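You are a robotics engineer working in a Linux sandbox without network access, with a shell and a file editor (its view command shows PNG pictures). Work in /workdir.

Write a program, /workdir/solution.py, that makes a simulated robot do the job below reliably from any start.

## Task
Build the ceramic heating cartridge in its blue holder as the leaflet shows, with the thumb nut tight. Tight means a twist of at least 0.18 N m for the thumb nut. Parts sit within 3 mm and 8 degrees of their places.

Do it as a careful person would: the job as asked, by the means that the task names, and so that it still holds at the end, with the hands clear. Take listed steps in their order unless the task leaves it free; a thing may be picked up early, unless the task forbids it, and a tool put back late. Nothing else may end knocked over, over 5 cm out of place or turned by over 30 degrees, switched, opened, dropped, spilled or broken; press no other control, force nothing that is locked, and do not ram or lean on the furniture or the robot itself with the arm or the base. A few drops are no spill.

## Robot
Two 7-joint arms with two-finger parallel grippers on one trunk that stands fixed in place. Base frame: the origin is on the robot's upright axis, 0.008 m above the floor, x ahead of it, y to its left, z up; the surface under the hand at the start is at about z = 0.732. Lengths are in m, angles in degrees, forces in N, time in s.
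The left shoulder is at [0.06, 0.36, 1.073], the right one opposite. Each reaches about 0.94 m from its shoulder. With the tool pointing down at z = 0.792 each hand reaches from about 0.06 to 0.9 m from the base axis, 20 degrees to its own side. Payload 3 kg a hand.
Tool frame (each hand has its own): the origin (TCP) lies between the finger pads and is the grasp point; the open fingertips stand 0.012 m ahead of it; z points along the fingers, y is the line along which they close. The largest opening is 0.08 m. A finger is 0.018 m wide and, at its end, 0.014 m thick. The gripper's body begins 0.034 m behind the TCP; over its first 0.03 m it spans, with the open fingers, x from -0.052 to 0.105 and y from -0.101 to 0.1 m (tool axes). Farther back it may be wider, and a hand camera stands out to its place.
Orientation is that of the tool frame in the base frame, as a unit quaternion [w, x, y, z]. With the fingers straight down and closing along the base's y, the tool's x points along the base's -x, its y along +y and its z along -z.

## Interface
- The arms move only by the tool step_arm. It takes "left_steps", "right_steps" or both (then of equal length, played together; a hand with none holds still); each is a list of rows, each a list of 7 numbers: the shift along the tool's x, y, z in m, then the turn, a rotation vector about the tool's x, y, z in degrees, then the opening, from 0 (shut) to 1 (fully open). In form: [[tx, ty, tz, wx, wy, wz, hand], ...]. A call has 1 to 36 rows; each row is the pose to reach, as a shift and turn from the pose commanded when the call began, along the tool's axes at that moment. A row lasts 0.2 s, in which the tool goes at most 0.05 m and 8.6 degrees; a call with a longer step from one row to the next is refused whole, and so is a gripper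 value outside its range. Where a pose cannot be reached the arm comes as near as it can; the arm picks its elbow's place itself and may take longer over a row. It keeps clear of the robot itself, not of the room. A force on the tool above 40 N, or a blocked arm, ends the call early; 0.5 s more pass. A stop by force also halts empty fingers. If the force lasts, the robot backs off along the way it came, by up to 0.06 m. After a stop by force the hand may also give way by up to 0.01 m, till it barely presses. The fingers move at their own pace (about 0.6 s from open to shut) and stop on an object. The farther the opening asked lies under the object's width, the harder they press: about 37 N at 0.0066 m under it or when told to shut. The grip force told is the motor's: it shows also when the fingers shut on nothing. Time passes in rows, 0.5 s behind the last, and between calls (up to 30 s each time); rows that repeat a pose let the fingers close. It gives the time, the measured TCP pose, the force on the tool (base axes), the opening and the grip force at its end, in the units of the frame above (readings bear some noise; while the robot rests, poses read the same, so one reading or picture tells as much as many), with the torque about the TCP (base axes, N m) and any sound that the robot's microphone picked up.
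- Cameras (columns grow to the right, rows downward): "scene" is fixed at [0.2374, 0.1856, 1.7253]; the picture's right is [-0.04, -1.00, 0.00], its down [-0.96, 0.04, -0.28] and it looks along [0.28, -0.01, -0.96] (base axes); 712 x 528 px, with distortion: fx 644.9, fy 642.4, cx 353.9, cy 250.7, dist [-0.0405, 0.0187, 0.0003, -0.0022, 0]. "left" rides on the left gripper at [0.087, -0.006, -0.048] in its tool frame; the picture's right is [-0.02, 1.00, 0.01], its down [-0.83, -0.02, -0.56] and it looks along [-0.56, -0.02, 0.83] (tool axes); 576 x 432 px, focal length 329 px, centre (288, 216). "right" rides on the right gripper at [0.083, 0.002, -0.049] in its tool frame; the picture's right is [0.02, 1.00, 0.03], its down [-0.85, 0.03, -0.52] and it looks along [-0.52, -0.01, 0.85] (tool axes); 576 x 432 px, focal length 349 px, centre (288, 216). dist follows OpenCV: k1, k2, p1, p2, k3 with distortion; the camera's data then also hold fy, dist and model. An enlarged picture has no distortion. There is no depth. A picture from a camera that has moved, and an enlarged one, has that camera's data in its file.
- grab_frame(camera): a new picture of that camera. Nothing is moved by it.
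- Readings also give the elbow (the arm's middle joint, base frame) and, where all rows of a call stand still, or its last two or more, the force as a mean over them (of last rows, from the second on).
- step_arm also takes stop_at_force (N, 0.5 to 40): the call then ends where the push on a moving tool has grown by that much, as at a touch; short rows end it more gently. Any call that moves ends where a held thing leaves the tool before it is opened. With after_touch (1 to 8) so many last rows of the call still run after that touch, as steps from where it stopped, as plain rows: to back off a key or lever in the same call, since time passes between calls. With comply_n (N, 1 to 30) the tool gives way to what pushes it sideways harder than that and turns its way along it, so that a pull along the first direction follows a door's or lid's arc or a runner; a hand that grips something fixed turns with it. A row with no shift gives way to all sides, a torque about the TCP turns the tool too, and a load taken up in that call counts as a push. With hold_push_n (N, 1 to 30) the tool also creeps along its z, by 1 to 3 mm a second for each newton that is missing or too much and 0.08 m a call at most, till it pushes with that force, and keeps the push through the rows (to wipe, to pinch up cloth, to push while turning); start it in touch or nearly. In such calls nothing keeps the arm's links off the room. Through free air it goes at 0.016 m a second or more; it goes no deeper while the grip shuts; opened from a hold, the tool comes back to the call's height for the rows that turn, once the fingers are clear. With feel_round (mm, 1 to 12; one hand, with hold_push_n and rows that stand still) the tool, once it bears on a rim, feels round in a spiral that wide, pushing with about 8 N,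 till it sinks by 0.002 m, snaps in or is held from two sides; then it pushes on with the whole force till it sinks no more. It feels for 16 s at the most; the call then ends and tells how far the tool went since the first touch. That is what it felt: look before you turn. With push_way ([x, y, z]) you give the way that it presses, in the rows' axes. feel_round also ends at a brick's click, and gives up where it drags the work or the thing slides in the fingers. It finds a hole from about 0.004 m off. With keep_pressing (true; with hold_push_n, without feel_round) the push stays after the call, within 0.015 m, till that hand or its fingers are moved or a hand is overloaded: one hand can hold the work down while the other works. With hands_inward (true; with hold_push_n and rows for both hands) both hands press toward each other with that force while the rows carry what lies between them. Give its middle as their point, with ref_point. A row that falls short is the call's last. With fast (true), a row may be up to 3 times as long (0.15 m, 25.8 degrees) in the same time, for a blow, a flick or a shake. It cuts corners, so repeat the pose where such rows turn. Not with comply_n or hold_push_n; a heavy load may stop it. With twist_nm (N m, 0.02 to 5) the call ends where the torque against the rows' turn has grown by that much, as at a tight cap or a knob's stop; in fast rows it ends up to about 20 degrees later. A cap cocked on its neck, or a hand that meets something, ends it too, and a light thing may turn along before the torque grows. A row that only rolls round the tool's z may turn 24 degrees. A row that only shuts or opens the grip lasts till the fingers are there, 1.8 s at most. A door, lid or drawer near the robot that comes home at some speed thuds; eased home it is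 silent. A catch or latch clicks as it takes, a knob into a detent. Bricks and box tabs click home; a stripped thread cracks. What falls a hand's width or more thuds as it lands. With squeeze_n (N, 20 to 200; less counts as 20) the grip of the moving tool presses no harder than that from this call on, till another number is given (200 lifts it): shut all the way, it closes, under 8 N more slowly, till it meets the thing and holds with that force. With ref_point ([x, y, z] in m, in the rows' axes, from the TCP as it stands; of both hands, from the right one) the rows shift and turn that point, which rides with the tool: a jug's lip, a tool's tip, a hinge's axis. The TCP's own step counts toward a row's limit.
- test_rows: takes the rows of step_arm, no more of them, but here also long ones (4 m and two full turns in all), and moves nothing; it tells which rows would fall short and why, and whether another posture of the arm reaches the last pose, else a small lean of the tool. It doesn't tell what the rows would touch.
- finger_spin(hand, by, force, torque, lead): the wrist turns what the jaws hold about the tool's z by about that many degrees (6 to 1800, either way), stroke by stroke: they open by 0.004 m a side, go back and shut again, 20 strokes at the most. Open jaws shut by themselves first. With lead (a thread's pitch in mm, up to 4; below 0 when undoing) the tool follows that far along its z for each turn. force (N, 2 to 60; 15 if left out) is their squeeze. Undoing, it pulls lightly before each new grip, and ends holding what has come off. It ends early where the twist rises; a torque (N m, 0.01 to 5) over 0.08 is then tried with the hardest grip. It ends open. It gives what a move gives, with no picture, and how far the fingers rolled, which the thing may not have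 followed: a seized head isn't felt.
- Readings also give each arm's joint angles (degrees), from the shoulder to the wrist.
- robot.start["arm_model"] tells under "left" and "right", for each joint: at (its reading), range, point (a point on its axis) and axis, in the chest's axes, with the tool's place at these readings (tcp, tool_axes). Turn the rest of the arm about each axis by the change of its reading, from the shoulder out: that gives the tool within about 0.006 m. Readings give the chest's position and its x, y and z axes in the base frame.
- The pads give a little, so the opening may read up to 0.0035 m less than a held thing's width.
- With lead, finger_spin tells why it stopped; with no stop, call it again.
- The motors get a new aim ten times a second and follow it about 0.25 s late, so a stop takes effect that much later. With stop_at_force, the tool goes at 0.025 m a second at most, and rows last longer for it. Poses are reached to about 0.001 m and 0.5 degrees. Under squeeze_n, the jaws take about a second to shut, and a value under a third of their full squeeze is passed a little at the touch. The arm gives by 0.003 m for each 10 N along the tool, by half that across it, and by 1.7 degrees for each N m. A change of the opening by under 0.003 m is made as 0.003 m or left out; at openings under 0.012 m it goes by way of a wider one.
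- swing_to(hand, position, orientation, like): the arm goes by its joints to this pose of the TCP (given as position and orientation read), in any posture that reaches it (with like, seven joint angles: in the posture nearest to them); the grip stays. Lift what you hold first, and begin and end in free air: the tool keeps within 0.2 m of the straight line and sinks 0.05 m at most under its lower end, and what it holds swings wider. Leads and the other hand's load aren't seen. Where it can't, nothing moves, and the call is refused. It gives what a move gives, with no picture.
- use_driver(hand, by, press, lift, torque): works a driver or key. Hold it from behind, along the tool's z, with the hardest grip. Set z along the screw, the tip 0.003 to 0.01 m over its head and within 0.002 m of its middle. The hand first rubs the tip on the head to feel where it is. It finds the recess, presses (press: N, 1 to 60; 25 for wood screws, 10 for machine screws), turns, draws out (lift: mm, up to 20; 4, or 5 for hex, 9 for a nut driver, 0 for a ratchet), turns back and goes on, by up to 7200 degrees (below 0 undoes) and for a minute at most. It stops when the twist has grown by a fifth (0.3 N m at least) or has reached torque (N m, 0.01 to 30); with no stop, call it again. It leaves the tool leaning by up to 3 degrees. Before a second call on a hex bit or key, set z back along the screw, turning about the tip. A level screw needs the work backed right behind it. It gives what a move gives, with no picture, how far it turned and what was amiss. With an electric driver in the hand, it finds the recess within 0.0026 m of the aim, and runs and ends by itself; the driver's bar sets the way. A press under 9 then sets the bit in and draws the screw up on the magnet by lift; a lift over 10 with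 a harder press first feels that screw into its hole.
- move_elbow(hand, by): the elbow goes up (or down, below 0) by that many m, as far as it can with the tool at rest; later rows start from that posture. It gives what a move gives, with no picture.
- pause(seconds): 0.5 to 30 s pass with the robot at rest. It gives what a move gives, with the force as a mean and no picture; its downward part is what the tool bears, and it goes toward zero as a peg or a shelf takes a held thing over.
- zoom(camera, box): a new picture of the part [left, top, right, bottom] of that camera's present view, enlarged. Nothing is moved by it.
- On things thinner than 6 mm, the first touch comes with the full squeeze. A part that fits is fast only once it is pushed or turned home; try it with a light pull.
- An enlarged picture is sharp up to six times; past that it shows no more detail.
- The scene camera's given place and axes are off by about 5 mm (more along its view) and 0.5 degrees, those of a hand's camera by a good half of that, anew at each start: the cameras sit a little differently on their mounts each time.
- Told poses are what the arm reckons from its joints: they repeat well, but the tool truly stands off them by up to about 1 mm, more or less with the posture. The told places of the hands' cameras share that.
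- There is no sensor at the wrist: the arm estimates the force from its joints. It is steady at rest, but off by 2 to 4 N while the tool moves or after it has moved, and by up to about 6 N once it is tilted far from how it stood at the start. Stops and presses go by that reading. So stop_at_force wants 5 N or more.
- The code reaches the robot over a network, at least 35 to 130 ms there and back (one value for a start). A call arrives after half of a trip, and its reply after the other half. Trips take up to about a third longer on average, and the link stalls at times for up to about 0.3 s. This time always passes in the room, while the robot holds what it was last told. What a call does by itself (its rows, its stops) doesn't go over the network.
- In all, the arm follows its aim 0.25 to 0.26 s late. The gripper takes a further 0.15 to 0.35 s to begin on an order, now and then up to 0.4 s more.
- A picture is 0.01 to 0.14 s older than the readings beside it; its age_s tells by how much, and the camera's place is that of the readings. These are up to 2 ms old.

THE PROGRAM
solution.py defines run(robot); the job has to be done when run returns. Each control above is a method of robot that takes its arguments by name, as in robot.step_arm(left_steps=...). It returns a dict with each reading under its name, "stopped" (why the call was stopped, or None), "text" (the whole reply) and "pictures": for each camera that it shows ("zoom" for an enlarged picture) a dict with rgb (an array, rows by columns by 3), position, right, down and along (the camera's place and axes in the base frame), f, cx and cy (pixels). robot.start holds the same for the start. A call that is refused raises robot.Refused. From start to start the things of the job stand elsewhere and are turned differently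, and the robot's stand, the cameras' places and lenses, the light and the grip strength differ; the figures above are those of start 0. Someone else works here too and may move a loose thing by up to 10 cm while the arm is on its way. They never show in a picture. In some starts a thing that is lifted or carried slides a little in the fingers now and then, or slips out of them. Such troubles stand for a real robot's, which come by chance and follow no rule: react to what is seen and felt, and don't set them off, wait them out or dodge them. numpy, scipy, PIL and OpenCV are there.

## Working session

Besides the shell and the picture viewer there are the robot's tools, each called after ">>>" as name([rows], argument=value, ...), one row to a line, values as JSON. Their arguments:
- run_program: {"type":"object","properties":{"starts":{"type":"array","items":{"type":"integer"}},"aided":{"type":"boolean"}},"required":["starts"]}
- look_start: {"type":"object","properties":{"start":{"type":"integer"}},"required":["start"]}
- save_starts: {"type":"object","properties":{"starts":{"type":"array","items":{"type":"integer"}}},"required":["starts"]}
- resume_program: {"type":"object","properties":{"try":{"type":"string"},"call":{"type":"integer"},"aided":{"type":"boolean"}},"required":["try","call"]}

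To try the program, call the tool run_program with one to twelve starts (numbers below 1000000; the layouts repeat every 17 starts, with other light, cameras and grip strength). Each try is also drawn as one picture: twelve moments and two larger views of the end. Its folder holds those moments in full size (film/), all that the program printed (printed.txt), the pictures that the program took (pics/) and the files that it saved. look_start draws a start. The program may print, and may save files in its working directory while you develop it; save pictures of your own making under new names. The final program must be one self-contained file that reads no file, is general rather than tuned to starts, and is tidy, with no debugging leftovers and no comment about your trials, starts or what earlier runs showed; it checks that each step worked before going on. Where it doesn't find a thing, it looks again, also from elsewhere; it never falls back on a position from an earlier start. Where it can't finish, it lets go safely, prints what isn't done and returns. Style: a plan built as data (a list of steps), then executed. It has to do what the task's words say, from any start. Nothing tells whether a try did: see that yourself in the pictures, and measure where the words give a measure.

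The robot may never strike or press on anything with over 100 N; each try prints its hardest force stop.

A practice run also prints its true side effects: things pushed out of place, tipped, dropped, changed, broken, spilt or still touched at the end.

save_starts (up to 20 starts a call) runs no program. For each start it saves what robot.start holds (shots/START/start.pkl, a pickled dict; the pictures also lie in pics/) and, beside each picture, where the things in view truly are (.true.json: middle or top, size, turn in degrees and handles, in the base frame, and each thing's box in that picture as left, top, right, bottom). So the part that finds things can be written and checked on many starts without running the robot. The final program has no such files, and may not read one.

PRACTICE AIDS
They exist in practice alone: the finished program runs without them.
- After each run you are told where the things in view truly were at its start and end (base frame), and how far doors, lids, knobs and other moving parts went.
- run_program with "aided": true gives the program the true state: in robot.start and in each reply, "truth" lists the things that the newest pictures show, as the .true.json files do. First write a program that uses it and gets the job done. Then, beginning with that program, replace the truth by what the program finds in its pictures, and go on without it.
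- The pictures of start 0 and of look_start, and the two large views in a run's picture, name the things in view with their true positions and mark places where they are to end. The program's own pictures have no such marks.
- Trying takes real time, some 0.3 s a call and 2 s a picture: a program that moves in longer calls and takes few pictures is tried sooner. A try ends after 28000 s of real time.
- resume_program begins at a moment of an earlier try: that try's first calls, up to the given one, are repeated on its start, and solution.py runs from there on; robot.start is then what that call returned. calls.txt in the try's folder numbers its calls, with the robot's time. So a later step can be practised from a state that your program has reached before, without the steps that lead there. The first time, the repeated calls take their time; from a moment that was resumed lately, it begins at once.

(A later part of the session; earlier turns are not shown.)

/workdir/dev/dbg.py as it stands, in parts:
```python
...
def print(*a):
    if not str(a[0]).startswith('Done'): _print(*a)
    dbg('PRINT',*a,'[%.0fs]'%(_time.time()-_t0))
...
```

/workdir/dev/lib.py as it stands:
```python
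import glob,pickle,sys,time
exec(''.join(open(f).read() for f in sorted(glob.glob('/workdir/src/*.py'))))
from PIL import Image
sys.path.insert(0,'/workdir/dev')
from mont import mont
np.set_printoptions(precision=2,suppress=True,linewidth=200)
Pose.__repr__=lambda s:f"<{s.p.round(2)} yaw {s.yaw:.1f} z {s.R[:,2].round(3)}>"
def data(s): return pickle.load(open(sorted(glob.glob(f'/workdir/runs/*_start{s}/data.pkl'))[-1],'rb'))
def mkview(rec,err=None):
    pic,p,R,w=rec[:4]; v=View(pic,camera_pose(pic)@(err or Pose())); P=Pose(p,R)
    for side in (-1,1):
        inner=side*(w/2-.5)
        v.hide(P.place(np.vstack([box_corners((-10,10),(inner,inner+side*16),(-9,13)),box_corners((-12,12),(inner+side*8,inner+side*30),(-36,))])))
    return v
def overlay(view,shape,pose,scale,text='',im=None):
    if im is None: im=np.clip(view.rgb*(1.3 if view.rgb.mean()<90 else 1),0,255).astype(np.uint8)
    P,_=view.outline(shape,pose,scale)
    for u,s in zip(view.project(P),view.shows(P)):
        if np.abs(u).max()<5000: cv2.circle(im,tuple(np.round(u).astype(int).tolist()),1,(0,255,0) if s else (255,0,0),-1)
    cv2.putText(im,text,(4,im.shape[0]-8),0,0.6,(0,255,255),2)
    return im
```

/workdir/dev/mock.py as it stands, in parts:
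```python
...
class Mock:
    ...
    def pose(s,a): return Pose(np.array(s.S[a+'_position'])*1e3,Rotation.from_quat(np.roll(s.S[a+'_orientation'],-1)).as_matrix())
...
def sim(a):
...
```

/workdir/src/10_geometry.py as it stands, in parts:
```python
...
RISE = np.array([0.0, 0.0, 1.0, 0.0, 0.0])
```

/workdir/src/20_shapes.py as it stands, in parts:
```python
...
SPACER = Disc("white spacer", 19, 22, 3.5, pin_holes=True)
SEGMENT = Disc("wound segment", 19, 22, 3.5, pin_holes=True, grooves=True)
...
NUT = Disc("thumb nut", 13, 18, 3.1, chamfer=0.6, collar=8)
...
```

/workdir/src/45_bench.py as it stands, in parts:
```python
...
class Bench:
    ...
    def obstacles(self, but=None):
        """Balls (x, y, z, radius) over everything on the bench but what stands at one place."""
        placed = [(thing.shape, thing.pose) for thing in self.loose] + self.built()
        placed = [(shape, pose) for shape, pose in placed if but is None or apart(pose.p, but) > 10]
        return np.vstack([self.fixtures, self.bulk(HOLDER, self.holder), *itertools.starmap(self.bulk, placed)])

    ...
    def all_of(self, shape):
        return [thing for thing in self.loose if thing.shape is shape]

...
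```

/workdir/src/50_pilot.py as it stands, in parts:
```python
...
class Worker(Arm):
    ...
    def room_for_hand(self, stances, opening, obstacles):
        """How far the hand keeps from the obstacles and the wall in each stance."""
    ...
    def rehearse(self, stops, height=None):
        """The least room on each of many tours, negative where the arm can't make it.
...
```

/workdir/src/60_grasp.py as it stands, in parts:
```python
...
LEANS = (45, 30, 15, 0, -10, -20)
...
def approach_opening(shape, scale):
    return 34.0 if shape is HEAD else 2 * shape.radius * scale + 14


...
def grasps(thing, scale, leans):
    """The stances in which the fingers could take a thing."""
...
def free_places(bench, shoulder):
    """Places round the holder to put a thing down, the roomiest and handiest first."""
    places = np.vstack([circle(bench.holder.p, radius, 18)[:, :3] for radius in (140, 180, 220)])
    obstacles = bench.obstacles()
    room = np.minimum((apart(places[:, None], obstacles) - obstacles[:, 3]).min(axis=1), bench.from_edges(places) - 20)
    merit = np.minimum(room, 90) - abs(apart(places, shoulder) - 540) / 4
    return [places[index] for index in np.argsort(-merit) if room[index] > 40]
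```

```bash
cd /workdir && cat > /tmp/c.py <<'E'
import sys; sys.path.insert(0,'/workdir/dev')
from mock import *
for a,k in(((24,0),SPACER),((18,2),NUT),((11,2),SEGMENT)):
    J=sim(a); B=J.bench; t=B.all_of(k)[0]
    print(J.arm.pose,J.arm.joints,np.round(free_places(B,J.arm.linkage.shoulder))[:8,:2].tolist())
    for arm in J.arm,J.helper:
        S=grasps(t,B.scale,LEANS); o=approach_opening(k,B.scale); r=arm.room_for_hand(S,o,B.obstacles(but=t.pose.p)); S=S[r>0]; print(np.sort(r)[-3:],len(S))
        if len(S): print(np.sort(arm.rehearse([(S+RISE*45,o,None),(S,o,t.pose.p)]))[-5:])
E
python3 /tmp/c.py
```

```text
(24, 0) ter0 >Lwhi30 >Lwhi30 whi45 FAIL neither hand can get at the white spacer [([133.0, -255.0], [723.0, -222.0])] rows 301 bad 0 19s
<[ 479.66  209.48 1092.  ] yaw -45.0 z [ 0. -0. -1.]> [ 19.64 -18.51   0.09 135.35   0.04  63.16 -25.29] [[601.0, 269.0], [507.0, 101.0], [549.0, 209.0], [531.0, 143.0], [569.0, 174.0], [529.0, 243.0], [501.0, 168.0], [470.0, 114.0]]
[42.48 42.94 46.48] 127
[-99.    -1.9    1.16   2.75   2.77]
[42.48 42.94 46.48] 127
[28.73 28.75 28.75 28.78 28.81]
(18, 2) ter0 whi45 whi45 wou45 wou0 wou0 wou15 bro0 thi-10 FAIL neither hand can get at the thumb nut [([-174.0, 315.0], [349.0, 592.0])] rows 837 bad 0 4s
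<[ 495.34  426.94 1092.  ] yaw -45.0 z [ 0. -0. -1.]> [  5.17 -20.01 -12.87 136.21  -4.88  63.42 -49.75] [[548.0, 139.0], [542.0, 99.0], [611.0, 493.0], [542.0, 533.0], [548.0, 493.0], [618.0, 533.0], [604.0, 178.0], [555.0, 454.0]]
[-4.95  0.94  2.82] 2
[-99. -99.]
[-4.95  0.94  2.82] 2
[-110.22 -101.16]
(11, 2) ter15 whi45 >Lwhi0 >Lwhi0 whi45 wou45 wou15 wou0 FAIL neither hand can get at the wound segment [([136.0, -397.0], [771.0, 15.0])] rows 662 bad 0 4s
<[ 492.6   440.35 1092.  ] yaw -45.0 z [ 0. -0. -1.]> [  2.35 -19.98 -11.9  136.29  -4.52  63.35 -51.82] [[526.0, 597.0], [533.0, 558.0], [596.0, 558.0], [526.0, 164.0], [540.0, 519.0], [533.0, 203.0], [589.0, 519.0], [589.0, 243.0]]
[-3.56 -2.21 -2.12] 0
[-3.56 -2.21 -2.12] 0
```

```bash
cd /workdir && wc -l src/* dev/* && cat src/00_head.py src/10_geometry.py src/20_shapes.py src/30_vision.py
```

```text
    12 src/00_head.py
   114 src/10_geometry.py
   162 src/20_shapes.py
   171 src/30_vision.py
   109 src/32_finding.py
    74 src/35_body.py
   104 src/40_arm.py
   103 src/45_bench.py
   148 src/50_pilot.py
   123 src/55_survey.py
    93 src/60_grasp.py
   318 src/70_job.py
    47 src/80_plan.py
     2 dev/build.sh
    73 dev/dbg.py
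     7 dev/ed.py
    21 dev/lib.py
    49 dev/lib0.py
    34 dev/m1.py
    22 dev/m2.py
    13 dev/m3.py
    62 dev/m4.py
    58 dev/mock.py
    14 dev/mont.py
    77 dev/t1.py
    97 dev/t2.py
    29 dev/t3.py
    32 dev/v0.py
  2168 total
"""Builds the ceramic heating cartridge in its blue holder."""
import functools
import itertools
from dataclasses import dataclass, replace
from typing import Callable

import cv2
import numpy as np
from scipy.ndimage import binary_fill_holes
from scipy.optimize import least_squares
from scipy.spatial.distance import cdist
from scipy.spatial.transform import Rotation


# ---------------------------------------------------------------- geometry

UP = np.array([0.0, 0.0, 1.0])
BENCH_HEIGHT = 732.0  # roughly; it is measured at run time


def unit(vector):
    return vector / np.maximum(np.linalg.norm(vector, axis=-1, keepdims=True), 1e-9)


def rotation(vector):
    return Rotation.from_rotvec(np.asarray(vector, float), degrees=True).as_matrix()


def rotation_vector(matrix):
    return Rotation.from_matrix(matrix).as_rotvec(degrees=True)


def wrap(angle, period=360.0):
    return (angle + period / 2) % period - period / 2


def bearing(vector):
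    return np.degrees(np.arctan2(vector[..., 1], vector[..., 0]))


def heading(angle):
    return rotation(np.multiply.outer(angle, UP))[..., 0]


def apart(a, b):
    """Distance of two points as seen from above."""
    return np.linalg.norm(a[..., :2] - b[..., :2], axis=-1)


def box_corners(x, y, z):
    return np.array(list(itertools.product(x, y, z)), float)


def balls(centres, radius):
    return np.insert(np.asarray(centres, float), 3, radius, axis=1)


def passing_gap(start, end, obstacles):
    """How far a straight line between two points keeps from some balls."""
    way, offsets = end - start, obstacles[:, :3] - start
    nearest = np.outer(np.clip(offsets @ way / max(way @ way, 1e-9), 0, 1), way)
    return np.min(np.linalg.norm(offsets - nearest, axis=1) - obstacles[:, 3], initial=np.inf)


def tool_axes(yaw, lean=0.0):
    """Fingers down, turned by yaw; a positive lean raises the camera's side."""
    return rotation(np.multiply.outer(yaw, UP)) @ rotation(np.multiply.outer(180 + lean, [0, 1, 0]))


class Pose:
    """A rigid placement: position p and axes R."""

    def __init__(self, p=(0, 0, 0), R=None):
        self.p = np.array(p, float)
        self.R = np.eye(3) if R is None else R

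    def __matmul__(self, other):
        return Pose(self.place(other.p), self.R @ other.R)

    def inverse(self):
        return Pose(-self.p @ self.R, self.R.T)

    def place(self, points):
        return self.p + np.asarray(points, float) @ self.R.T

    def local(self, points):
        return (points - self.p) @ self.R

    def shifted(self, by):
        return Pose(self.p + by, self.R)

    def at_height(self, z):
        return self.shifted(UP * (z - self.p[2]))

    def turned(self, vector, about=None):
        turn, about = rotation(vector), self.p if about is None else about
        return Pose(about + turn @ (self.p - about), turn @ self.R)

    def toward(self, other, share):
        turn = rotation(share * rotation_vector(other.R @ self.R.T))
        return Pose(self.p + share * (other.p - self.p), turn @ self.R)

    @property
    def yaw(self):
        return wrap(bearing(self.R[:, 1]) - 90)

    @property
    def tilt(self):
        return float(np.degrees(np.arccos(np.clip(self.R[2, 2], -1, 1))))

    @property
    def lean(self):
        """The lean of a tool, as tool_axes takes it."""
        return float(np.degrees(np.arctan2(self.R[2, 0], -self.R[2, 2])))

    @property
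    def stance(self):
        """A tool's pose as x, y, z, yaw and lean."""
        return np.array([*self.p, self.yaw, self.lean])

    @staticmethod
    def of(stance):
        return Pose(stance[:3], tool_axes(*stance[3:]))


RISE = np.array([0.0, 0.0, 1.0, 0.0, 0.0])


# ---------------------------------------------------------------- shapes of the kit
# Sizes are the kit's proportions; their common scale is measured at run time. A shape's frame
# stands in the middle of its underside. Its outline, for an eye given in that frame, is an array
# of rows (point, direction) along the edges that this eye can see.

ROD_TOP, THREAD_FOOT, PIN_TOP, BLOCK_TOP = 200.0, 185.0, 171.5, 28.0
ROD_RADIUS, PIN_RADIUS, PIN_OFFSET, BLOCK_HALF = 2.8, 1.55, 11.5, 22.0
POCKET_FLOOR, POCKET_RIM, POCKET_HALF = 8.0, 20.0, 23.0
THREAD_PITCH, NUT_TORQUE = 1.0, 0.25
LEAFLET_SLOPE, LEAFLET_TOP = 1.45, 300.0
SQUARE = np.array([[1, 1, 0], [-1, 1, 0], [-1, -1, 0], [1, -1, 0]])


def arc(centre, radius, angles):
    a = np.radians(angles)
    flat = np.zeros_like(a)
    return np.c_[centre + radius * np.c_[np.cos(a), np.sin(a), flat], -np.sin(a), np.cos(a), flat]


def circle(centre, radius, count):
    return arc(centre, radius, np.arange(count) * 360 / count)


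def line(a, b, count):
    a, b = np.asarray(a, float), np.asarray(b, float)
    share = (np.arange(count)[:, None] + 0.5) / count
    return np.c_[a + share * (b - a), np.tile(unit(b - a), (count, 1))]


def polygon(corners, count):
    return np.vstack([line(a, b, count) for a, b in zip(corners, np.roll(corners, 1, axis=0))])


def flanks(x, radius, foot, top, eye, count):
    """The two side lines of an upright cylinder."""
    toward = eye - [x, 0, 0]
    half = np.degrees(np.arccos(radius / max(np.hypot(*toward[:2]), radius)))
    feet = arc([x, 0, foot], radius, bearing(toward) + np.array([-half, half]))[:, :3]
    return np.vstack([line(f, f + UP * (top - foot), count if half > 20 else 0) for f in feet])


def rounded_box(half_x, half_y, height, fillet, eye, spacing):
    """The silhouette of a box with rounded edges."""
    half = np.array([half_x, half_y, height / 2]) - fillet
    rows = []
    for k, signs in itertools.product(range(3), itertools.product((-1, 1), repeat=2)):
        side, along = np.insert(signs, k, 0), np.eye(3)[k]
        middle = UP * height / 2 + side * half
        normal = unit(np.cross(along, eye - middle))
        normal *= np.sign(normal @ side)
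        if np.all(normal * side >= 0):
            middle = middle + fillet * normal
            length = 2 * half[k] * np.linalg.norm(np.cross(along, unit(eye - middle)))
            rows.append(line(middle - half * along, middle + half * along, int(length / spacing)))
    return np.vstack(rows)


@dataclass(frozen=True)
class Disc:
    """A round part with a bore: a ceramic piece, the washer or the nut."""
    name: str
    radius: float
    height: float
    bore: float
    chamfer: float = 0.0
    collar: float = 0.0
    pin_holes: bool = False
    grooves: bool = False

    @property
    def face(self):
        return self.height

    def outline(self, eye):
        angles = np.arange(64) * 360 / 64
        if self.grooves:
            angles = angles[abs(wrap(angles, 45)) < 15]
        near = np.hypot(*eye[:2]) * np.cos(np.radians(angles - bearing(eye))) > self.radius * 1.2
        edge = self.chamfer * 0.3
        top, foot = self.height - edge, self.collar + edge
        front, back = (top, foot) if eye[2] > self.height / 2 else (foot, top)
        rows = [arc([0, 0, front], self.radius - edge, angles),
                arc([0, 0, back], self.radius - edge, angles[near]),
                flanks(0, self.radius, foot, top, eye, 4),
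                circle([0, 0, front], self.bore + edge, 24)]
        if self.pin_holes:
            rows += [circle([x, 0, front], 2.4, 16) for x in (-PIN_OFFSET, PIN_OFFSET)]
        return np.vstack(rows)

    def bulk(self):
        rims = [circle(UP * level, self.radius - 3.5, 14)[:, :3] for level in np.arange(self.height - 3, 0, -11)]
        return balls(np.vstack([*rims, UP * (self.height - 3)]), 5)


@dataclass(frozen=True)
class Head:
    """The terminal head, or the stretch of it between two heights."""
    name: str
    foot: float
    height: float
    face: float
    radius: float

    def outline(self, eye):
        rows = [rounded_box(BLOCK_HALF, BLOCK_HALF, BLOCK_TOP, 3, eye, 2)] if not self.foot else []
        foot = max(self.foot, BLOCK_TOP)
        near, far = (bearing(eye) + side + np.linspace(-70, 70, 9) for side in (0, 180))
        for x in (-PIN_OFFSET, PIN_OFFSET):
            if foot < PIN_TOP - 4:
                rows.append(flanks(x, PIN_RADIUS, foot, min(self.height, PIN_TOP - 2), eye, 10))
            if foot < PIN_TOP < self.height:
                rows += [circle([x, 0, PIN_TOP], 0.6, 6), arc([x, 0, PIN_TOP - 2], PIN_RADIUS, near[::2])]
            if not self.foot:
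                rows.append(arc([x, 0, BLOCK_TOP], PIN_RADIUS, near[::2]))
        if foot < THREAD_FOOT:
            rows.append(flanks(0, ROD_RADIUS, foot, min(self.height, THREAD_FOOT), eye, 14))
        if self.height == ROD_TOP:
            rows += [flanks(0, 2.95, THREAD_FOOT + 1, ROD_TOP - 2, eye, 8), circle(UP * ROD_TOP, 2.0, 20),
                     arc(UP * ROD_TOP, 2.0, far)]
        return np.vstack(rows)

    @staticmethod
    def bulk():
        block = box_corners((-16, 0, 16), (-16, 0, 16), (BLOCK_TOP - 7,))
        rods = [line([x, 0, BLOCK_TOP], [x, 0, top + 4], 16)[:, :3]
                for x, top in ((0, ROD_TOP), (-PIN_OFFSET, PIN_TOP), (PIN_OFFSET, PIN_TOP))]
        return balls(np.vstack([block, *rods]), 9)


@dataclass(frozen=True)
class Holder:
    """The bolted plate with its square pocket; x runs along its long side."""
    name: str = "blue holder"
    radius: float = 64.0
    height: float = POCKET_RIM
    face: float = POCKET_FLOOR

    @staticmethod
    def outline(eye):
        bolts = [polygon(arc(corner * [40, 30, 0] + UP * 11.8, 5.9, np.arange(30, 360, 60))[:, :3], 2)
                 for corner in SQUARE]
        return np.vstack([rounded_box(50, 40, POCKET_FLOOR, 1.5, eye, 3),
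                          polygon(SQUARE * POCKET_HALF + UP * (POCKET_RIM - 0.6), 10), *bolts])

    @staticmethod
    def bulk():
        return balls(np.vstack([polygon(SQUARE * [45, 35, 0] + UP * 7, 9), polygon(SQUARE * 25 + UP * 16, 6)])[:, :3], 6)


HOLDER = Holder()
HEAD = Head("terminal head", 0, ROD_TOP, face=BLOCK_TOP, radius=31)
HEAD_BLOCK = Head("terminal head's block", 0, BLOCK_TOP + 20, face=BLOCK_TOP, radius=36)
ROD_TIP = Head("rod's tip", 150, ROD_TOP, face=ROD_TOP, radius=20)
SPACER = Disc("white spacer", 19, 22, 3.5, pin_holes=True)
SEGMENT = Disc("wound segment", 19, 22, 3.5, pin_holes=True, grooves=True)
END_PIECE = Disc("brown end piece", 19, 18, 3.5, pin_holes=True)
WASHER = Disc("thick washer", 14, 8, 3.4, chamfer=0.8)
NUT = Disc("thumb nut", 13, 18, 3.1, chamfer=0.6, collar=8)
CERAMICS = (SPACER, SEGMENT, END_PIECE)
KINDS = (HEAD, SEGMENT, END_PIECE, SPACER, NUT, WASHER)  # glare washes colour out, so coloured kinds go first


# ---------------------------------------------------------------- pictures

def camera_pose(picture):
    axes = np.c_[picture["right"], picture["down"], picture["along"]]
    return Pose(np.array(picture["position"]) * 1000, Rotation.from_matrix(axes).as_matrix())


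class View:
    """A picture without distortion and the pose of the camera that took it."""

    # Brightness counts for less than hue, so that shadows and wood grain make weaker edges.
    CHANNELS = np.array([[0.33, 0.33, 0.33], [1.5, -1.5, 0], [0.6, 0.6, -1.2]], np.float32)

    def __init__(self, picture, pose):
        self.pose, self.focal = pose, picture["f"]
        self.centre = np.array([picture["cx"], picture["cy"]]) - 0.5
        self.rgb = np.asarray(picture["rgb"], np.uint8)
        self.field = cv2.GaussianBlur(np.log(self.rgb + np.float32(25)) @ self.CHANNELS.T, (0, 0), 0.9)
        self.clear = np.zeros(self.rgb.shape[:2], np.uint8)
        self.clear[2:-2, 2:-2] = 1

    def project(self, points):
        local = self.pose.local(points)
        return self.focal * local[..., :2] / np.maximum(local[..., 2:], 1.0) + self.centre

    def meet(self, pixels, height):
        """Where the lines of sight through these pixels reach that height."""
        ray = np.insert(pixels - self.centre, 2, self.focal, axis=-1) @ self.pose.R.T
        return self.pose.p + ray * (height - self.pose.p[2]) / np.minimum(ray[..., 2:], -1.0)

    def pixel_size(self, point):
        return max(self.pose.local(point)[2], 1.0) / self.focal

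    def hide(self, corners):
        """Leaves out what lies behind a convex body, such as a finger."""
        pixels = np.clip(self.project(corners), -2e4, 2e4).astype(np.int32)
        cv2.fillConvexPoly(self.clear, cv2.convexHull(pixels), 0)

    @staticmethod
    def sample(image, pixels):
        grid = np.atleast_2d(pixels[..., 0], pixels[..., 1])
        values = cv2.remap(image, *np.float32(grid), cv2.INTER_LINEAR, borderMode=cv2.BORDER_REPLICATE)
        return values.reshape(pixels.shape[:-1] + image.shape[2:])

    def shows(self, points):
        return self.sample(self.clear, self.project(points)) > 0

    def colour(self, points):
        return np.median(self.sample(self.rgb, self.project(points)), axis=0) + 1.0

    def outline(self, shape, pose, scale):
        rows = shape.outline(pose.local(self.pose.p) / scale)
        return pose.place(rows[:, :3] * scale), rows[:, 3:] @ pose.R.T

    def nearest_edges(self, points, directions, reach):
        """For each point: the normal in the picture, the way to the edge in pixels, its strength."""
        pixels = self.project(points)
        along = unit(self.project(points + 0.1 * directions) - pixels)
        normal = along[:, ::-1] * [1, -1]
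        steps = np.arange(-int(reach) - 3, int(reach) + 4)
        track = pixels[:, None] + normal[:, None] * steps[:, None]
        profile = sum(self.sample(self.field, track + along[:, None] * k) for k in (-1.5, 0, 1.5)) / 3
        slope = np.linalg.norm(profile[:, 2:] - profile[:, :-2], axis=2)
        before, middle, after = slope[:, :-2], slope[:, 1:-1], slope[:, 2:]
        merit = (np.minimum(middle, 0.2) + 0.1 * middle) * (middle >= before) * (middle >= after)
        best = np.arange(len(points)), np.argmax(merit * np.exp(-0.5 * (steps[2:-2] / reach) ** 2), axis=1)
        bend = np.minimum((before - 2 * middle + after)[best], -1e-6)
        offset = steps[2:-2][best[1]] + np.clip(0.5 * (before - after)[best] / bend, -1, 1)
        return normal, offset, np.clip((merit[best] - 0.02) / 0.06, 0, 1)


class EdgeMap:
    """The edges of a view, laid out on a square piece of a plane, for matching outlines."""

    def __init__(self, view, plane, half, grid):
        self.view, self.plane, self.grid, self.half = view, plane, grid, int(half / grid)
        steps = np.arange(-self.half, self.half + 1) * grid
        x, y = np.meshgrid(steps, steps)
        self.points = plane.place(np.dstack([x, y, 0 * x]))
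        pixels = view.project(self.points)
        blur = max(0.45 * grid / view.pixel_size(plane.p), 0.3)
        flat = view.sample(cv2.GaussianBlur(view.field, (0, 0), blur), pixels)
        slope = cv2.Sobel(flat, -1, 1, 0, scale=1 / 8) + 1j * cv2.Sobel(flat, -1, 0, 1, scale=1 / 8)
        edges = (slope ** 2).sum(axis=2)
        edges *= cv2.erode(view.sample(view.clear, pixels), np.ones((3, 3), np.uint8))
        energy = abs(edges)
        floor = 0.03 ** 2 + (0.02 * grid) ** 2
        edges *= 1 / np.sqrt((energy + floor) * (cv2.dilate(energy, np.ones((5, 5))) + floor))
        self.edges = np.dstack([edges.real, edges.imag]).astype(np.float32)

    def cells(self, points):
        """Where the lines of sight through these points meet the plane."""
        eye = self.plane.local(self.view.pose.p)
        ray = self.plane.local(points) - eye
        return (eye[:2] - ray[..., :2] * eye[2] / ray[..., 2:]) / self.grid + self.half

    def match(self, shape, pose, scale, span):
        """How well the outline matches for each shift in the plane, up to span either way."""
        points, directions = self.view.outline(shape, pose, scale)
        cells = self.cells(points)
        normal = unit(self.cells(points + 0.1 * directions) - cells) @ [1j, -1]
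        cells = np.round(cells).astype(int)
        low, size, reach = cells.min(axis=0), np.ptp(cells, axis=0) + 1, int(span / self.grid)
        template = np.zeros((size[1], size[0], 2), np.float32)
        np.add.at(template, tuple((cells - low).T[::-1]), np.c_[(normal ** 2).real, (normal ** 2).imag])
        window = cv2.warpAffine(self.edges, np.c_[np.eye(2), reach - low], tuple(map(int, size + 2 * reach)),
                                flags=cv2.INTER_NEAREST)
        return cv2.matchTemplate(window, template, cv2.TM_CCORR) / len(points)

    def peaks(self, shape, poses, scale, span, least=-1.0, most=1):
        """The best (score, pose) matches among these poses and their shifts."""
        scores = np.array([self.match(shape, pose, scale, span) for pose in poses])
        best, reach, found = scores.max(axis=0), int(span / self.grid), []
        while len(found) < most and best.max() > least:
            row, column = np.unravel_index(np.argmax(best), best.shape)
            shift = self.plane.R @ [column - reach, row - reach, 0] * self.grid
            found.append((float(best[row, column]), poses[np.argmax(scores[:, row, column])].shifted(shift)))
            cv2.circle(best, (int(column), int(row)), int(shape.radius / self.grid), -2.0, -1)
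        return found


def search(view, shape, pose, scale, span, turns=(0,), grid=0.5):
    """The best match within span of a pose, trying these turns about the shape's own axis."""
    plane = pose @ Pose(UP * shape.face * scale)
    edges = EdgeMap(view, plane, span + 2.2 * shape.radius, grid)
    return edges.peaks(shape, [pose @ Pose(R=rotation(UP * turn)) for turn in turns], scale, span)[0][1]


ON_TABLE = (20, 20, 0.7, 0.05, 0.05, 20)
UPRIGHT = (20, 20, 0.5, 0.05, 0.05, 0.5)
LEVEL = (20, 20, 20, 0.05, 0.05, 20)
FREE = (20, 20, 20, 10, 10, 20)


def fit(views, shape, pose, scale, freedom, reach=1.0):
    """Draws an outline onto the edges in the views; returns the pose and the share that fits.

    freedom tells how far the shape's face may plausibly shift and turn, along the base's axes.
    """
    stiffness, moved, support = np.diag(1 / np.square(freedom)), np.zeros(6), 0.0
    for within in np.geomspace(reach, 0.2, 7):
        pivot = pose.place(UP * shape.face * scale)
        rows = []
        for view in views:
            points, directions = view.outline(shape, pose, scale)
            seen = view.shows(points)
            if seen.mean() < 0.25:
                continue
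            points, directions = points[seen], directions[seen]
            size = view.pixel_size(points.mean(axis=0))
            normal, offset, strength = view.nearest_edges(points, directions, max(within / size, 1.5))
            local = view.pose.local(points)
            sight = -(normal * local[:, :2]).sum(axis=1) / local[:, 2]
            across = np.c_[normal, sight] @ view.pose.R.T
            miss = offset * local[:, 2] / view.focal
            rows.append(np.c_[across, np.radians(np.cross(points - pivot, across)), miss, strength,
                              abs(offset) < max(0.25 / size, 1.0)])
        if not rows:
            return pose, 0.0
        rows = np.vstack(rows)
        slopes, (miss, strength, close) = rows[:, :6], rows[:, 6:].T
        step = np.zeros(6)
        for _ in range(4):
            weight = strength / (1 + ((miss - slopes @ step) / (0.5 * within)) ** 2) / 0.3 ** 2
            step = np.linalg.solve(slopes.T * weight @ slopes + stiffness,
                                   slopes.T * weight @ miss - stiffness @ moved)
        pose, moved = pose.turned(step[3:], pivot).shifted(step[:3]), moved + step
        support = float(np.mean(close * np.minimum(2 * strength, 1)))
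    return pose, support
```

```bash
cd /workdir && cat src/32_finding.py src/35_body.py src/40_arm.py src/45_bench.py
```

```text
# ---------------------------------------------------------------- finding things

def blueness(view):
    tone = np.log(cv2.GaussianBlur(np.float32(view.rgb), (0, 0), 1.5) + 4)
    return tone[..., 2] - tone[..., 0]


def find_holder(view):
    """The best match for the holder: its score, its rough pose and the kit's rough scale."""
    blue = blueness(view)
    blue = (blue > max(np.median(blue) + 0.5, 0.1)) & (view.clear > 0)
    _, _, stats, middles = cv2.connectedComponentsWithStats(np.uint8(blue))
    matches = []
    for area, middle in zip(stats[1:, cv2.CC_STAT_AREA], middles[1:]):
        spot = view.meet(middle, BENCH_HEIGHT + POCKET_FLOOR)
        if 2500 < area * view.pixel_size(spot) ** 2 < 16000:
            edges = EdgeMap(view, Pose(spot), 120, 2.0)
            poses = [Pose(spot - UP * POCKET_FLOOR, rotation(UP * yaw)) for yaw in range(0, 180, 4)]
            matches += [(*edges.peaks(HOLDER, poses, scale, 36)[0], scale) for scale in np.arange(0.87, 1.18, 0.03)]
    return max(matches, key=lambda match: match[0], default=(0.0, None, 1.0))


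def find_bench_edge(views, origin, outward):
    """How far the bench's top runs on from a point that way, or None."""
    distances = np.arange(120, 520, 2.0)
    points = origin + distances[:, None, None] * outward + np.outer(np.arange(-240, 160, 4), np.cross(outward, UP))
    steps = []
    for view in views:
        field = np.where(view.shows(points)[..., None], view.sample(view.field, view.project(points)), np.nan)
        steps.append(field[4:] - field[:-4])
    steps = np.ma.masked_invalid(np.hstack(steps))
    strength = np.linalg.norm(np.ma.median(steps, axis=1).filled(0), axis=1) * (steps[..., 0].count(axis=1) > 50)
    first = np.argmax(strength > 0.6 * strength.max())
    return distances[first + 2 + np.argmax(strength[first:first + 5])] if strength.max() > 0.15 else None


def find_fixtures(views, bench):
    """Balls (x, y, z, radius) over the leaflet and the blue-footed equipment beside it.

    The views are laid out on the bench's top, where both show at their true foot. The leaflet
    leans back from there; the equipment rises straight up and reaches on behind its blue parts.
    """
    cell = 4
    back, aside = np.mgrid[-160:440:cell, -700:400:cell]
    points = bench.holder.p - back[..., None] * bench.front + aside[..., None] * bench.left
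    tones = np.ma.array([view.sample(blueness(view), view.project(points)) for view in views],
                        mask=[~view.shows(points) for view in views])
    tone, away = np.ma.median(tones, axis=0).filled(-9), np.hypot(back, aside)
    wood, blue = np.median(tone[(away > 80) & (away < 160)]), np.percentile(tone[away < 40], 70)
    inside = (away > 80) & (bench.from_edges(points) > 8)

    def patches(mask, deep, wide):
        kernel = np.ones((deep // cell | 1, wide // cell | 1), np.uint8)
        return cv2.morphologyEx(np.uint8(mask), cv2.MORPH_OPEN, kernel, borderValue=0)

    pale = patches(binary_fill_holes(inside & (back < 340) & (tone > max(0.6 * wood, wood + 0.18))), 44, 100)
    paper, outlines = np.zeros_like(pale), cv2.findContours(pale, cv2.RETR_EXTERNAL, cv2.CHAIN_APPROX_SIMPLE)[0]
    if outlines:
        cv2.fillConvexPoly(paper, cv2.convexHull(max(outlines, key=cv2.contourArea)), 1)
    height = (back - np.where(paper, back, 1e4).min(axis=0)) * LEAFLET_SLOPE
    coarse, fine = (back % 24 == 0) & (aside % 24 == 0), (back % 8 == 0) & (aside % 12 == 0)
    sheet = (height >= 0) & (height < LEAFLET_TOP) & (coarse | fine & (height < 90))
    feet = points[patches(inside & (height < 0) & (tone > 0.35 * wood + 0.65 * blue), 12, 12) > 0]
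    feet = np.vstack([feet + unit(feet - bench.holder.p) * behind for behind in (15, 60, 105)])
    feet = feet[np.unique(feet // 24, axis=0, return_index=True)[1]]
    return np.vstack([balls(points[sheet] + np.outer(height[sheet], UP), 5 + height[sheet] / 16),
                      *(balls(feet + UP * level, 30) for level in (25, 75, 125))])


def spot_things(view, bench):
    """The places on the bench where a view shows sharp edges that run all ways, clearest first."""
    edges = EdgeMap(view, Pose(view.pose.p).at_height(bench.height), 500, 1.5)
    on_top = edges.edges * (bench.from_edges(edges.points) > 6)[..., None]
    energy, mean = (cv2.GaussianBlur(field, (0, 0), 9 / edges.grid) for field in (np.linalg.norm(on_top, axis=2), on_top))
    busy = energy - np.linalg.norm(mean, axis=2)
    peaks = (busy == cv2.dilate(busy, np.ones((21, 21)))) & (busy > 0.19)
    places = view.meet(view.project(edges.points[peaks][np.argsort(-busy[peaks])]), bench.height + 14) - UP * 14
    return [place for place in places if bench.lies_open(place, view.pose.p)]


def recognise(view, place, scale, span=24):
    """The kind and pose of the part that stands near a place, or None."""
    poses, merits = {}, {}
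    for shape in (SPACER, END_PIECE, WASHER, NUT, HEAD_BLOCK):
        turns = (0,) if shape in (WASHER, NUT) else range(0, 180, 8)
        pose = search(view, shape, Pose(place), scale, span, turns, grid=0.8)
        poses[shape], support = fit([view], shape, pose, scale, ON_TABLE, 1.5)
        in_view = view.shows(view.outline(shape, pose, scale)[0]).mean()
        merits[shape] = support * in_view - 0.04 * abs(poses[shape].p[2] - place[2])
    shape = max(merits, key=merits.get)
    if merits[shape] < 0.45:
        return None
    if shape is HEAD_BLOCK:
        return HEAD, poses[shape]

    def tone(height, radius, angles=np.arange(0, 360, 10)):
        return np.log(view.colour(poses[shape].place(arc(UP * height, radius, angles)[:, :3] * scale)) + 8)

    (red, green, blue), wood = tone(shape.face, 7.5), tone(0, shape.radius + 16)
    if not shape.pin_holes:
        coloured, pale, tint = NUT, WASHER, green - blue
    elif green - tone(shape.face, 16.5, np.arange(22.5, 360, 45))[1] > 0.35:
        return SEGMENT, poses[SPACER]
    else:
        coloured, pale, tint = END_PIECE, SPACER, red - blue - 0.7 * (green - wood[1])
    kind = coloured if max(tint - 0.25, -0.25) + 2 * (merits[coloured] - merits[pale]) > 0 else pale
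    return kind, poses[kind]


# ---------------------------------------------------------------- the robot's own body

def hand_boxes(opening):
    """The hand as boxes (x range, y range, z range) in the tool frame."""
    gap = opening / 2
    fingers = [box for side in (-1, 1) for box in (
        ((-9, 9), sorted((side * gap, side * (gap + 14))), (-10, 12)),
        ((-11, 11), sorted((side * (gap + 4), side * (gap + 27))), (-36, -10)))]
    body = [((-20, 20), (-101, 101), (-60, -35)), ((-34, 32), (-104, 104), (-135, -60)),
            ((-52, -20), (-20, 20), (-92, -39))]
    camera = [((32, 55), (-9, 9), (-108, -82)), ((55, 76), (-9, 9), (-96, -70)), ((75, 115), (-24, 24), (-88, -45))]
    return np.array(fingers + body + camera, float)


def box_gaps(boxes, points):
    """How far each point is from the nearest of the boxes."""
    points = points[..., None, :]
    outside = np.maximum(np.maximum(boxes[..., 0] - points, points - boxes[..., 1]), 0)
    return np.sqrt(np.square(outside).sum(axis=-1).min(axis=-1))


class Linkage:
    """The joints of one arm. Its methods work on many postures at once."""

    LINK_RADII = np.array([60, 60, 60, 60, 50, 35, 35, 52, 55, 48, 50, 50, 45])

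    def __init__(self, model, chest, side):
        self.inward = -1 if side == "left" else 1
        self.at, self.limits = np.array(model["at"]), np.array(model["range"]).T
        self.points = chest.place(np.array(model["point"]) * 1000)
        self.axes = unit(np.array(model["axis"]) @ chest.R.T)
        self.tool = chest @ Pose(np.array(model["tcp"]) * 1000, np.array(model["tool_axes"]).T)
        self.shoulder = self.points[1]
        self.span = np.linalg.norm(np.diff(self.points[[1, 3, 4]], axis=0), axis=1).sum()
        self.roll_sense = -np.sign(self.axes[6] @ self.tool.R[:, 2])

    def forward(self, joints):
        """The joints' points and axes, and the tool's position and axes."""
        R, shift, points, axes = np.tile(np.eye(3), (len(joints), 1, 1)), 0, [], []
        for point, axis, angles in zip(self.points, self.axes, (joints - self.at).T):
            points.append(R @ point + shift)
            axes.append(R @ axis)
            R = R @ rotation(np.outer(angles, axis))
            shift = points[-1] - R @ point
        return np.array(points), np.array(axes), R @ self.tool.p + shift, R @ self.tool.R

    def follow(self, joints, positions, rotations, rounds=5):
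        """The postures that the least turn of the joints leads to, and the leeway that is left in them.

        The leeway counts degrees to the joints' stops and mm to a stretched arm alike.
        """
        for _ in range(rounds):
            points, axes, p, R = self.forward(joints)
            error = np.c_[(positions - p) / 300, np.radians(rotation_vector(rotations @ R.swapaxes(1, 2)))]
            slopes = np.dstack([np.cross(axes, p - points) / 300, axes]).transpose(1, 2, 0)
            pull = np.linalg.solve(slopes @ slopes.swapaxes(1, 2) + 1e-3 * np.eye(6), error[..., None])
            joints = np.clip(joints + np.clip(np.degrees(slopes * pull).sum(axis=1), -25, 25), *self.limits)
        spare = np.minimum(joints - self.limits[0], self.limits[1] - joints).min(axis=1)
        stretch = np.linalg.norm(points[4] - self.shoulder, axis=1)
        leeway = np.minimum(spare - 3, self.span - stretch - 5)
        return joints, np.where(np.linalg.norm(error, axis=1) < 0.006, leeway, -99)

    def links(self, joints):
        """The centres of balls of LINK_RADII that cover the arm from the elbow to the flange."""
        points, axes, p, R = self.forward(joints)
        elbow, wrist, across = points[3], points[4], axes[5] * self.inward
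        back = axes[4] * np.sign(np.sum(axes[4] * (elbow - wrist), axis=1, keepdims=True))
        knuckle = p - R[..., 2] * np.sum(R[..., 2] * (p - wrist), axis=1, keepdims=True)
        forearm = [(300, 0), (220, 0), (180, 45), (130, 80), (70, 90), (0, 70), (0, 0)]
        return np.stack([elbow - 55 * axes[3], elbow + 55 * axes[3],
                         *(wrist + back * behind + across * beside for behind, beside in forearm),
                         (wrist + knuckle) / 2, *(knuckle + R[..., 2] * ahead for ahead in (-35, 15, 65))], axis=1)


# ---------------------------------------------------------------- arms

class Setback(Exception):
    """A step did not work out as expected; it may be tried again."""


class Arm:
    """One arm with its gripper and its camera."""

    FULL_OPENING, ROWS_A_CALL = 80.0, 23

    def __init__(self, robot, side, readings):
        self.robot, self.side, self.readings = robot, side, readings
        self.aim = self.pose
        self.opening = min(self.width, self.FULL_OPENING)
        self.lens = robot.grab_frame(camera=side)["pictures"][side]
        self.told_mount = self.pose.inverse() @ camera_pose(self.lens)
        self.mount_error = Pose()

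    @property
    def pose(self):
        axes = Rotation.from_quat(np.roll(self.readings[f"{self.side}_orientation"], -1)).as_matrix()
        return Pose(np.array(self.readings[f"{self.side}_position"]) * 1000, axes)

    @property
    def width(self):
        return self.readings[f"{self.side}_width"] * 1000

    @property
    def force(self):
        return np.array(self.readings[f"{self.side}_force"])

    @property
    def joints(self):
        return np.array(self.readings[f"{self.side}_joint angles"], float)

    @property
    def mount(self):
        return self.told_mount @ self.mount_error

    def call(self, control, **arguments):
        reply = getattr(self.robot, control)(**arguments)
        self.readings.update(reply)
        self.aim = self.pose
        return reply

    def play(self, poses, **options):
        """Runs through these poses, one a row. Returns why it was stopped, or None."""
        for first in range(0, len(poses), self.ROWS_A_CALL):
            start, part = self.aim, poses[first:first + self.ROWS_A_CALL]
            drift = poses[first - 1].inverse() @ start if first else Pose()
            steps = [start.inverse() @ pose @ drift.toward(Pose(), min(1.0, (k + 1) / min(len(part), 8)))
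                     for k, pose in enumerate(part)]
            rows = [[*(step.p / 1000).tolist(), *rotation_vector(step.R).tolist(),
                     float(self.opening / self.FULL_OPENING)] for step in steps]
            reply = self.call("step_arm", **{f"{self.side}_steps": rows}, **options)
            if reply["stopped"]:
                return reply["stopped"]
            short = np.linalg.norm(self.pose.p - part[-1].p)
            if short > 12:
                return "the arm fell short"
            if short < 2 and np.linalg.norm(steps[-1].p) < 40:
                self.aim = part[-1].toward(self.pose, 0.5)
        return None

    def move(self, goal, pace=35.0, rest=0, **options):
        """Goes straight to a pose, at most pace mm a row."""
        step = self.aim.inverse() @ goal
        count = int(max(np.linalg.norm(step.p) / pace, np.linalg.norm(rotation_vector(step.R)) / 7.5)) + 1
        return self.play([self.aim.toward(goal, (k + 1) / count) for k in range(count)] + [goal] * rest, **options)

    def set_opening(self, opening, **options):
        self.opening = float(np.clip(opening, 0, self.FULL_OPENING))
        self.play([self.aim] * 3, **options)

    def view(self, picture):
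        """The view for a picture just taken, with the fingers left out."""
        view = View(picture, camera_pose(picture) @ self.mount_error)
        for side in (-1, 1):
            inner = side * (self.width / 2 - 0.5)
            view.hide(self.pose.place(np.vstack([
                box_corners((-10, 10), (inner, inner + side * 16), (-9, 13)),
                box_corners((-12, 12), (inner + side * 8, inner + side * 30), (-36,))])))
        return view

    def look(self, points=None, margin=0.0):
        """A picture from this hand, enlarged on the given points."""
        if points is None:
            return self.view(self.robot.grab_frame(camera=self.side)["pictures"][self.side])
        return self.view(zoom(self.robot, self.side, self.lens, self.pose @ self.mount, points, margin))


def zoom(robot, camera, lens, pose, points, margin):
    """An enlarged picture that holds these points with a margin round them."""
    local = pose.local(np.atleast_2d(points))
    depth = np.maximum(local[:, 2:], 20.0)
    low, high = ((local[:, :2] + sign * margin) * lens["f"] / depth + [lens["cx"], lens["cy"]] for sign in (-1, 1))
    low, high = low.min(axis=0), high.max(axis=0)
    frame = np.array(lens["rgb"].shape[1::-1])
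    size = frame * np.clip(np.max((high - low) / frame), 1 / 6, 0.9)
    corner = np.clip((low + high - size) / 2, 0, frame - size)
    return robot.zoom(camera=camera, box=[int(edge) for edge in (*corner, *(corner + size))])["pictures"]["zoom"]


# ---------------------------------------------------------------- what is known of the bench

class Thing:
    """A loose part: where it was last seen, and what each look took it for."""

    def __init__(self, shape, pose):
        self.pose, self.votes = pose, [shape]

    @property
    def shape(self):
        return max(KINDS, key=self.votes.count)


class Bench:
    """The bench with the holder, the loose parts and what has been built so far."""

    UNSEEN_EDGE = 560.0

    def __init__(self):
        self.height, self.scale = BENCH_HEIGHT, 1.0
        self.holder = self.head = None
        self.left_edge = self.front_edge = self.UNSEEN_EDGE
        self.fixtures = np.empty((0, 4))
        self.loose, self.stack = [], []

    @property
    def left(self):
        return heading(90 + wrap(self.holder.yaw - 90, 180))

    @property
    def front(self):
        return np.cross(UP, self.left)

    @property
    def travel_height(self):
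        """The height at which a hand with a part in it passes over the rod."""
        return self.height + (POCKET_FLOOR + ROD_TOP + SPACER.height) * self.scale + 28

    @property
    def stack_top(self):
        """The height of the stack over the head's underside."""
        return (BLOCK_TOP + sum(shape.height for shape in self.stack)) * self.scale

    @property
    def bare_rod(self):
        return ROD_TOP * self.scale - self.stack_top

    def set_level(self, height, scale):
        self.height, self.scale = height, scale
        self.holder = self.holder.at_height(height)
        self.head = self.head and self.head.at_height(height + POCKET_FLOOR * scale)
        for thing in self.loose:
            thing.pose = thing.pose.at_height(height)

    def from_edges(self, points):
        offset = points - self.holder.p
        return np.minimum(self.left_edge - offset @ self.left, self.front_edge - offset @ self.front)

    def from_wall(self, points):
        """The wall stands a finger's breadth beyond the bench's left edge."""
        return self.left_edge + 5 - (points - self.holder.p) @ self.left

    def lies_open(self, place, eye):
        """Whether a place is on the bench's free top, with nothing tall between it and an eye."""
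        on_holder = np.all(abs(self.holder.local(place)[:2]) < np.array([56, 46]) * self.scale)
        rods = [thing.pose for thing in self.all_of(HEAD) if apart(thing.pose.p, place) > 40] + [self.head]
        return (self.from_edges(place) > 0 and apart(place, self.holder.p) < self.UNSEEN_EDGE and not on_holder
                and min(passing_gap(start, place, self.fixtures) for start in (eye, self.holder.p + UP * 20)) > 6
                and all(passing_gap(eye, place + UP * 14, self.bulk(HEAD, rod)) > 8 for rod in rods if rod))

    def bulk(self, shape, pose):
        own = shape.bulk() * self.scale
        return balls(pose.place(own[:, :3]), own[:, 3])

    def obstacles(self, but=None):
        """Balls (x, y, z, radius) over everything on the bench but what stands at one place."""
        placed = [(thing.shape, thing.pose) for thing in self.loose] + self.built()
        placed = [(shape, pose) for shape, pose in placed if but is None or apart(pose.p, but) > 10]
        return np.vstack([self.fixtures, self.bulk(HOLDER, self.holder), *itertools.starmap(self.bulk, placed)])

    def built(self):
        """The shapes and poses of the parts in the holder, from the bottom up."""
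        if self.head is None:
            return []
        levels = np.cumsum([0, BLOCK_TOP, *(shape.height for shape in self.stack)]) * self.scale
        return [(shape, self.head.shifted(UP * level)) for shape, level in zip([HEAD, *self.stack], levels)]

    def all_of(self, shape):
        return [thing for thing in self.loose if thing.shape is shape]

    def note(self, shape, pose):
        """Enters a sighting; whatever was thought to stand in its way has evidently gone."""
        pose = pose.at_height(self.height)
        thing = next((thing for thing in self.loose if apart(thing.pose.p, pose.p) < 12), None)
        if thing:
            thing.pose = pose
            thing.votes.append(shape)
        else:
            thing = Thing(shape, pose)
        self.loose = [other for other in self.loose if apart(other.pose.p, pose.p) > 25] + [thing]
        return thing
```

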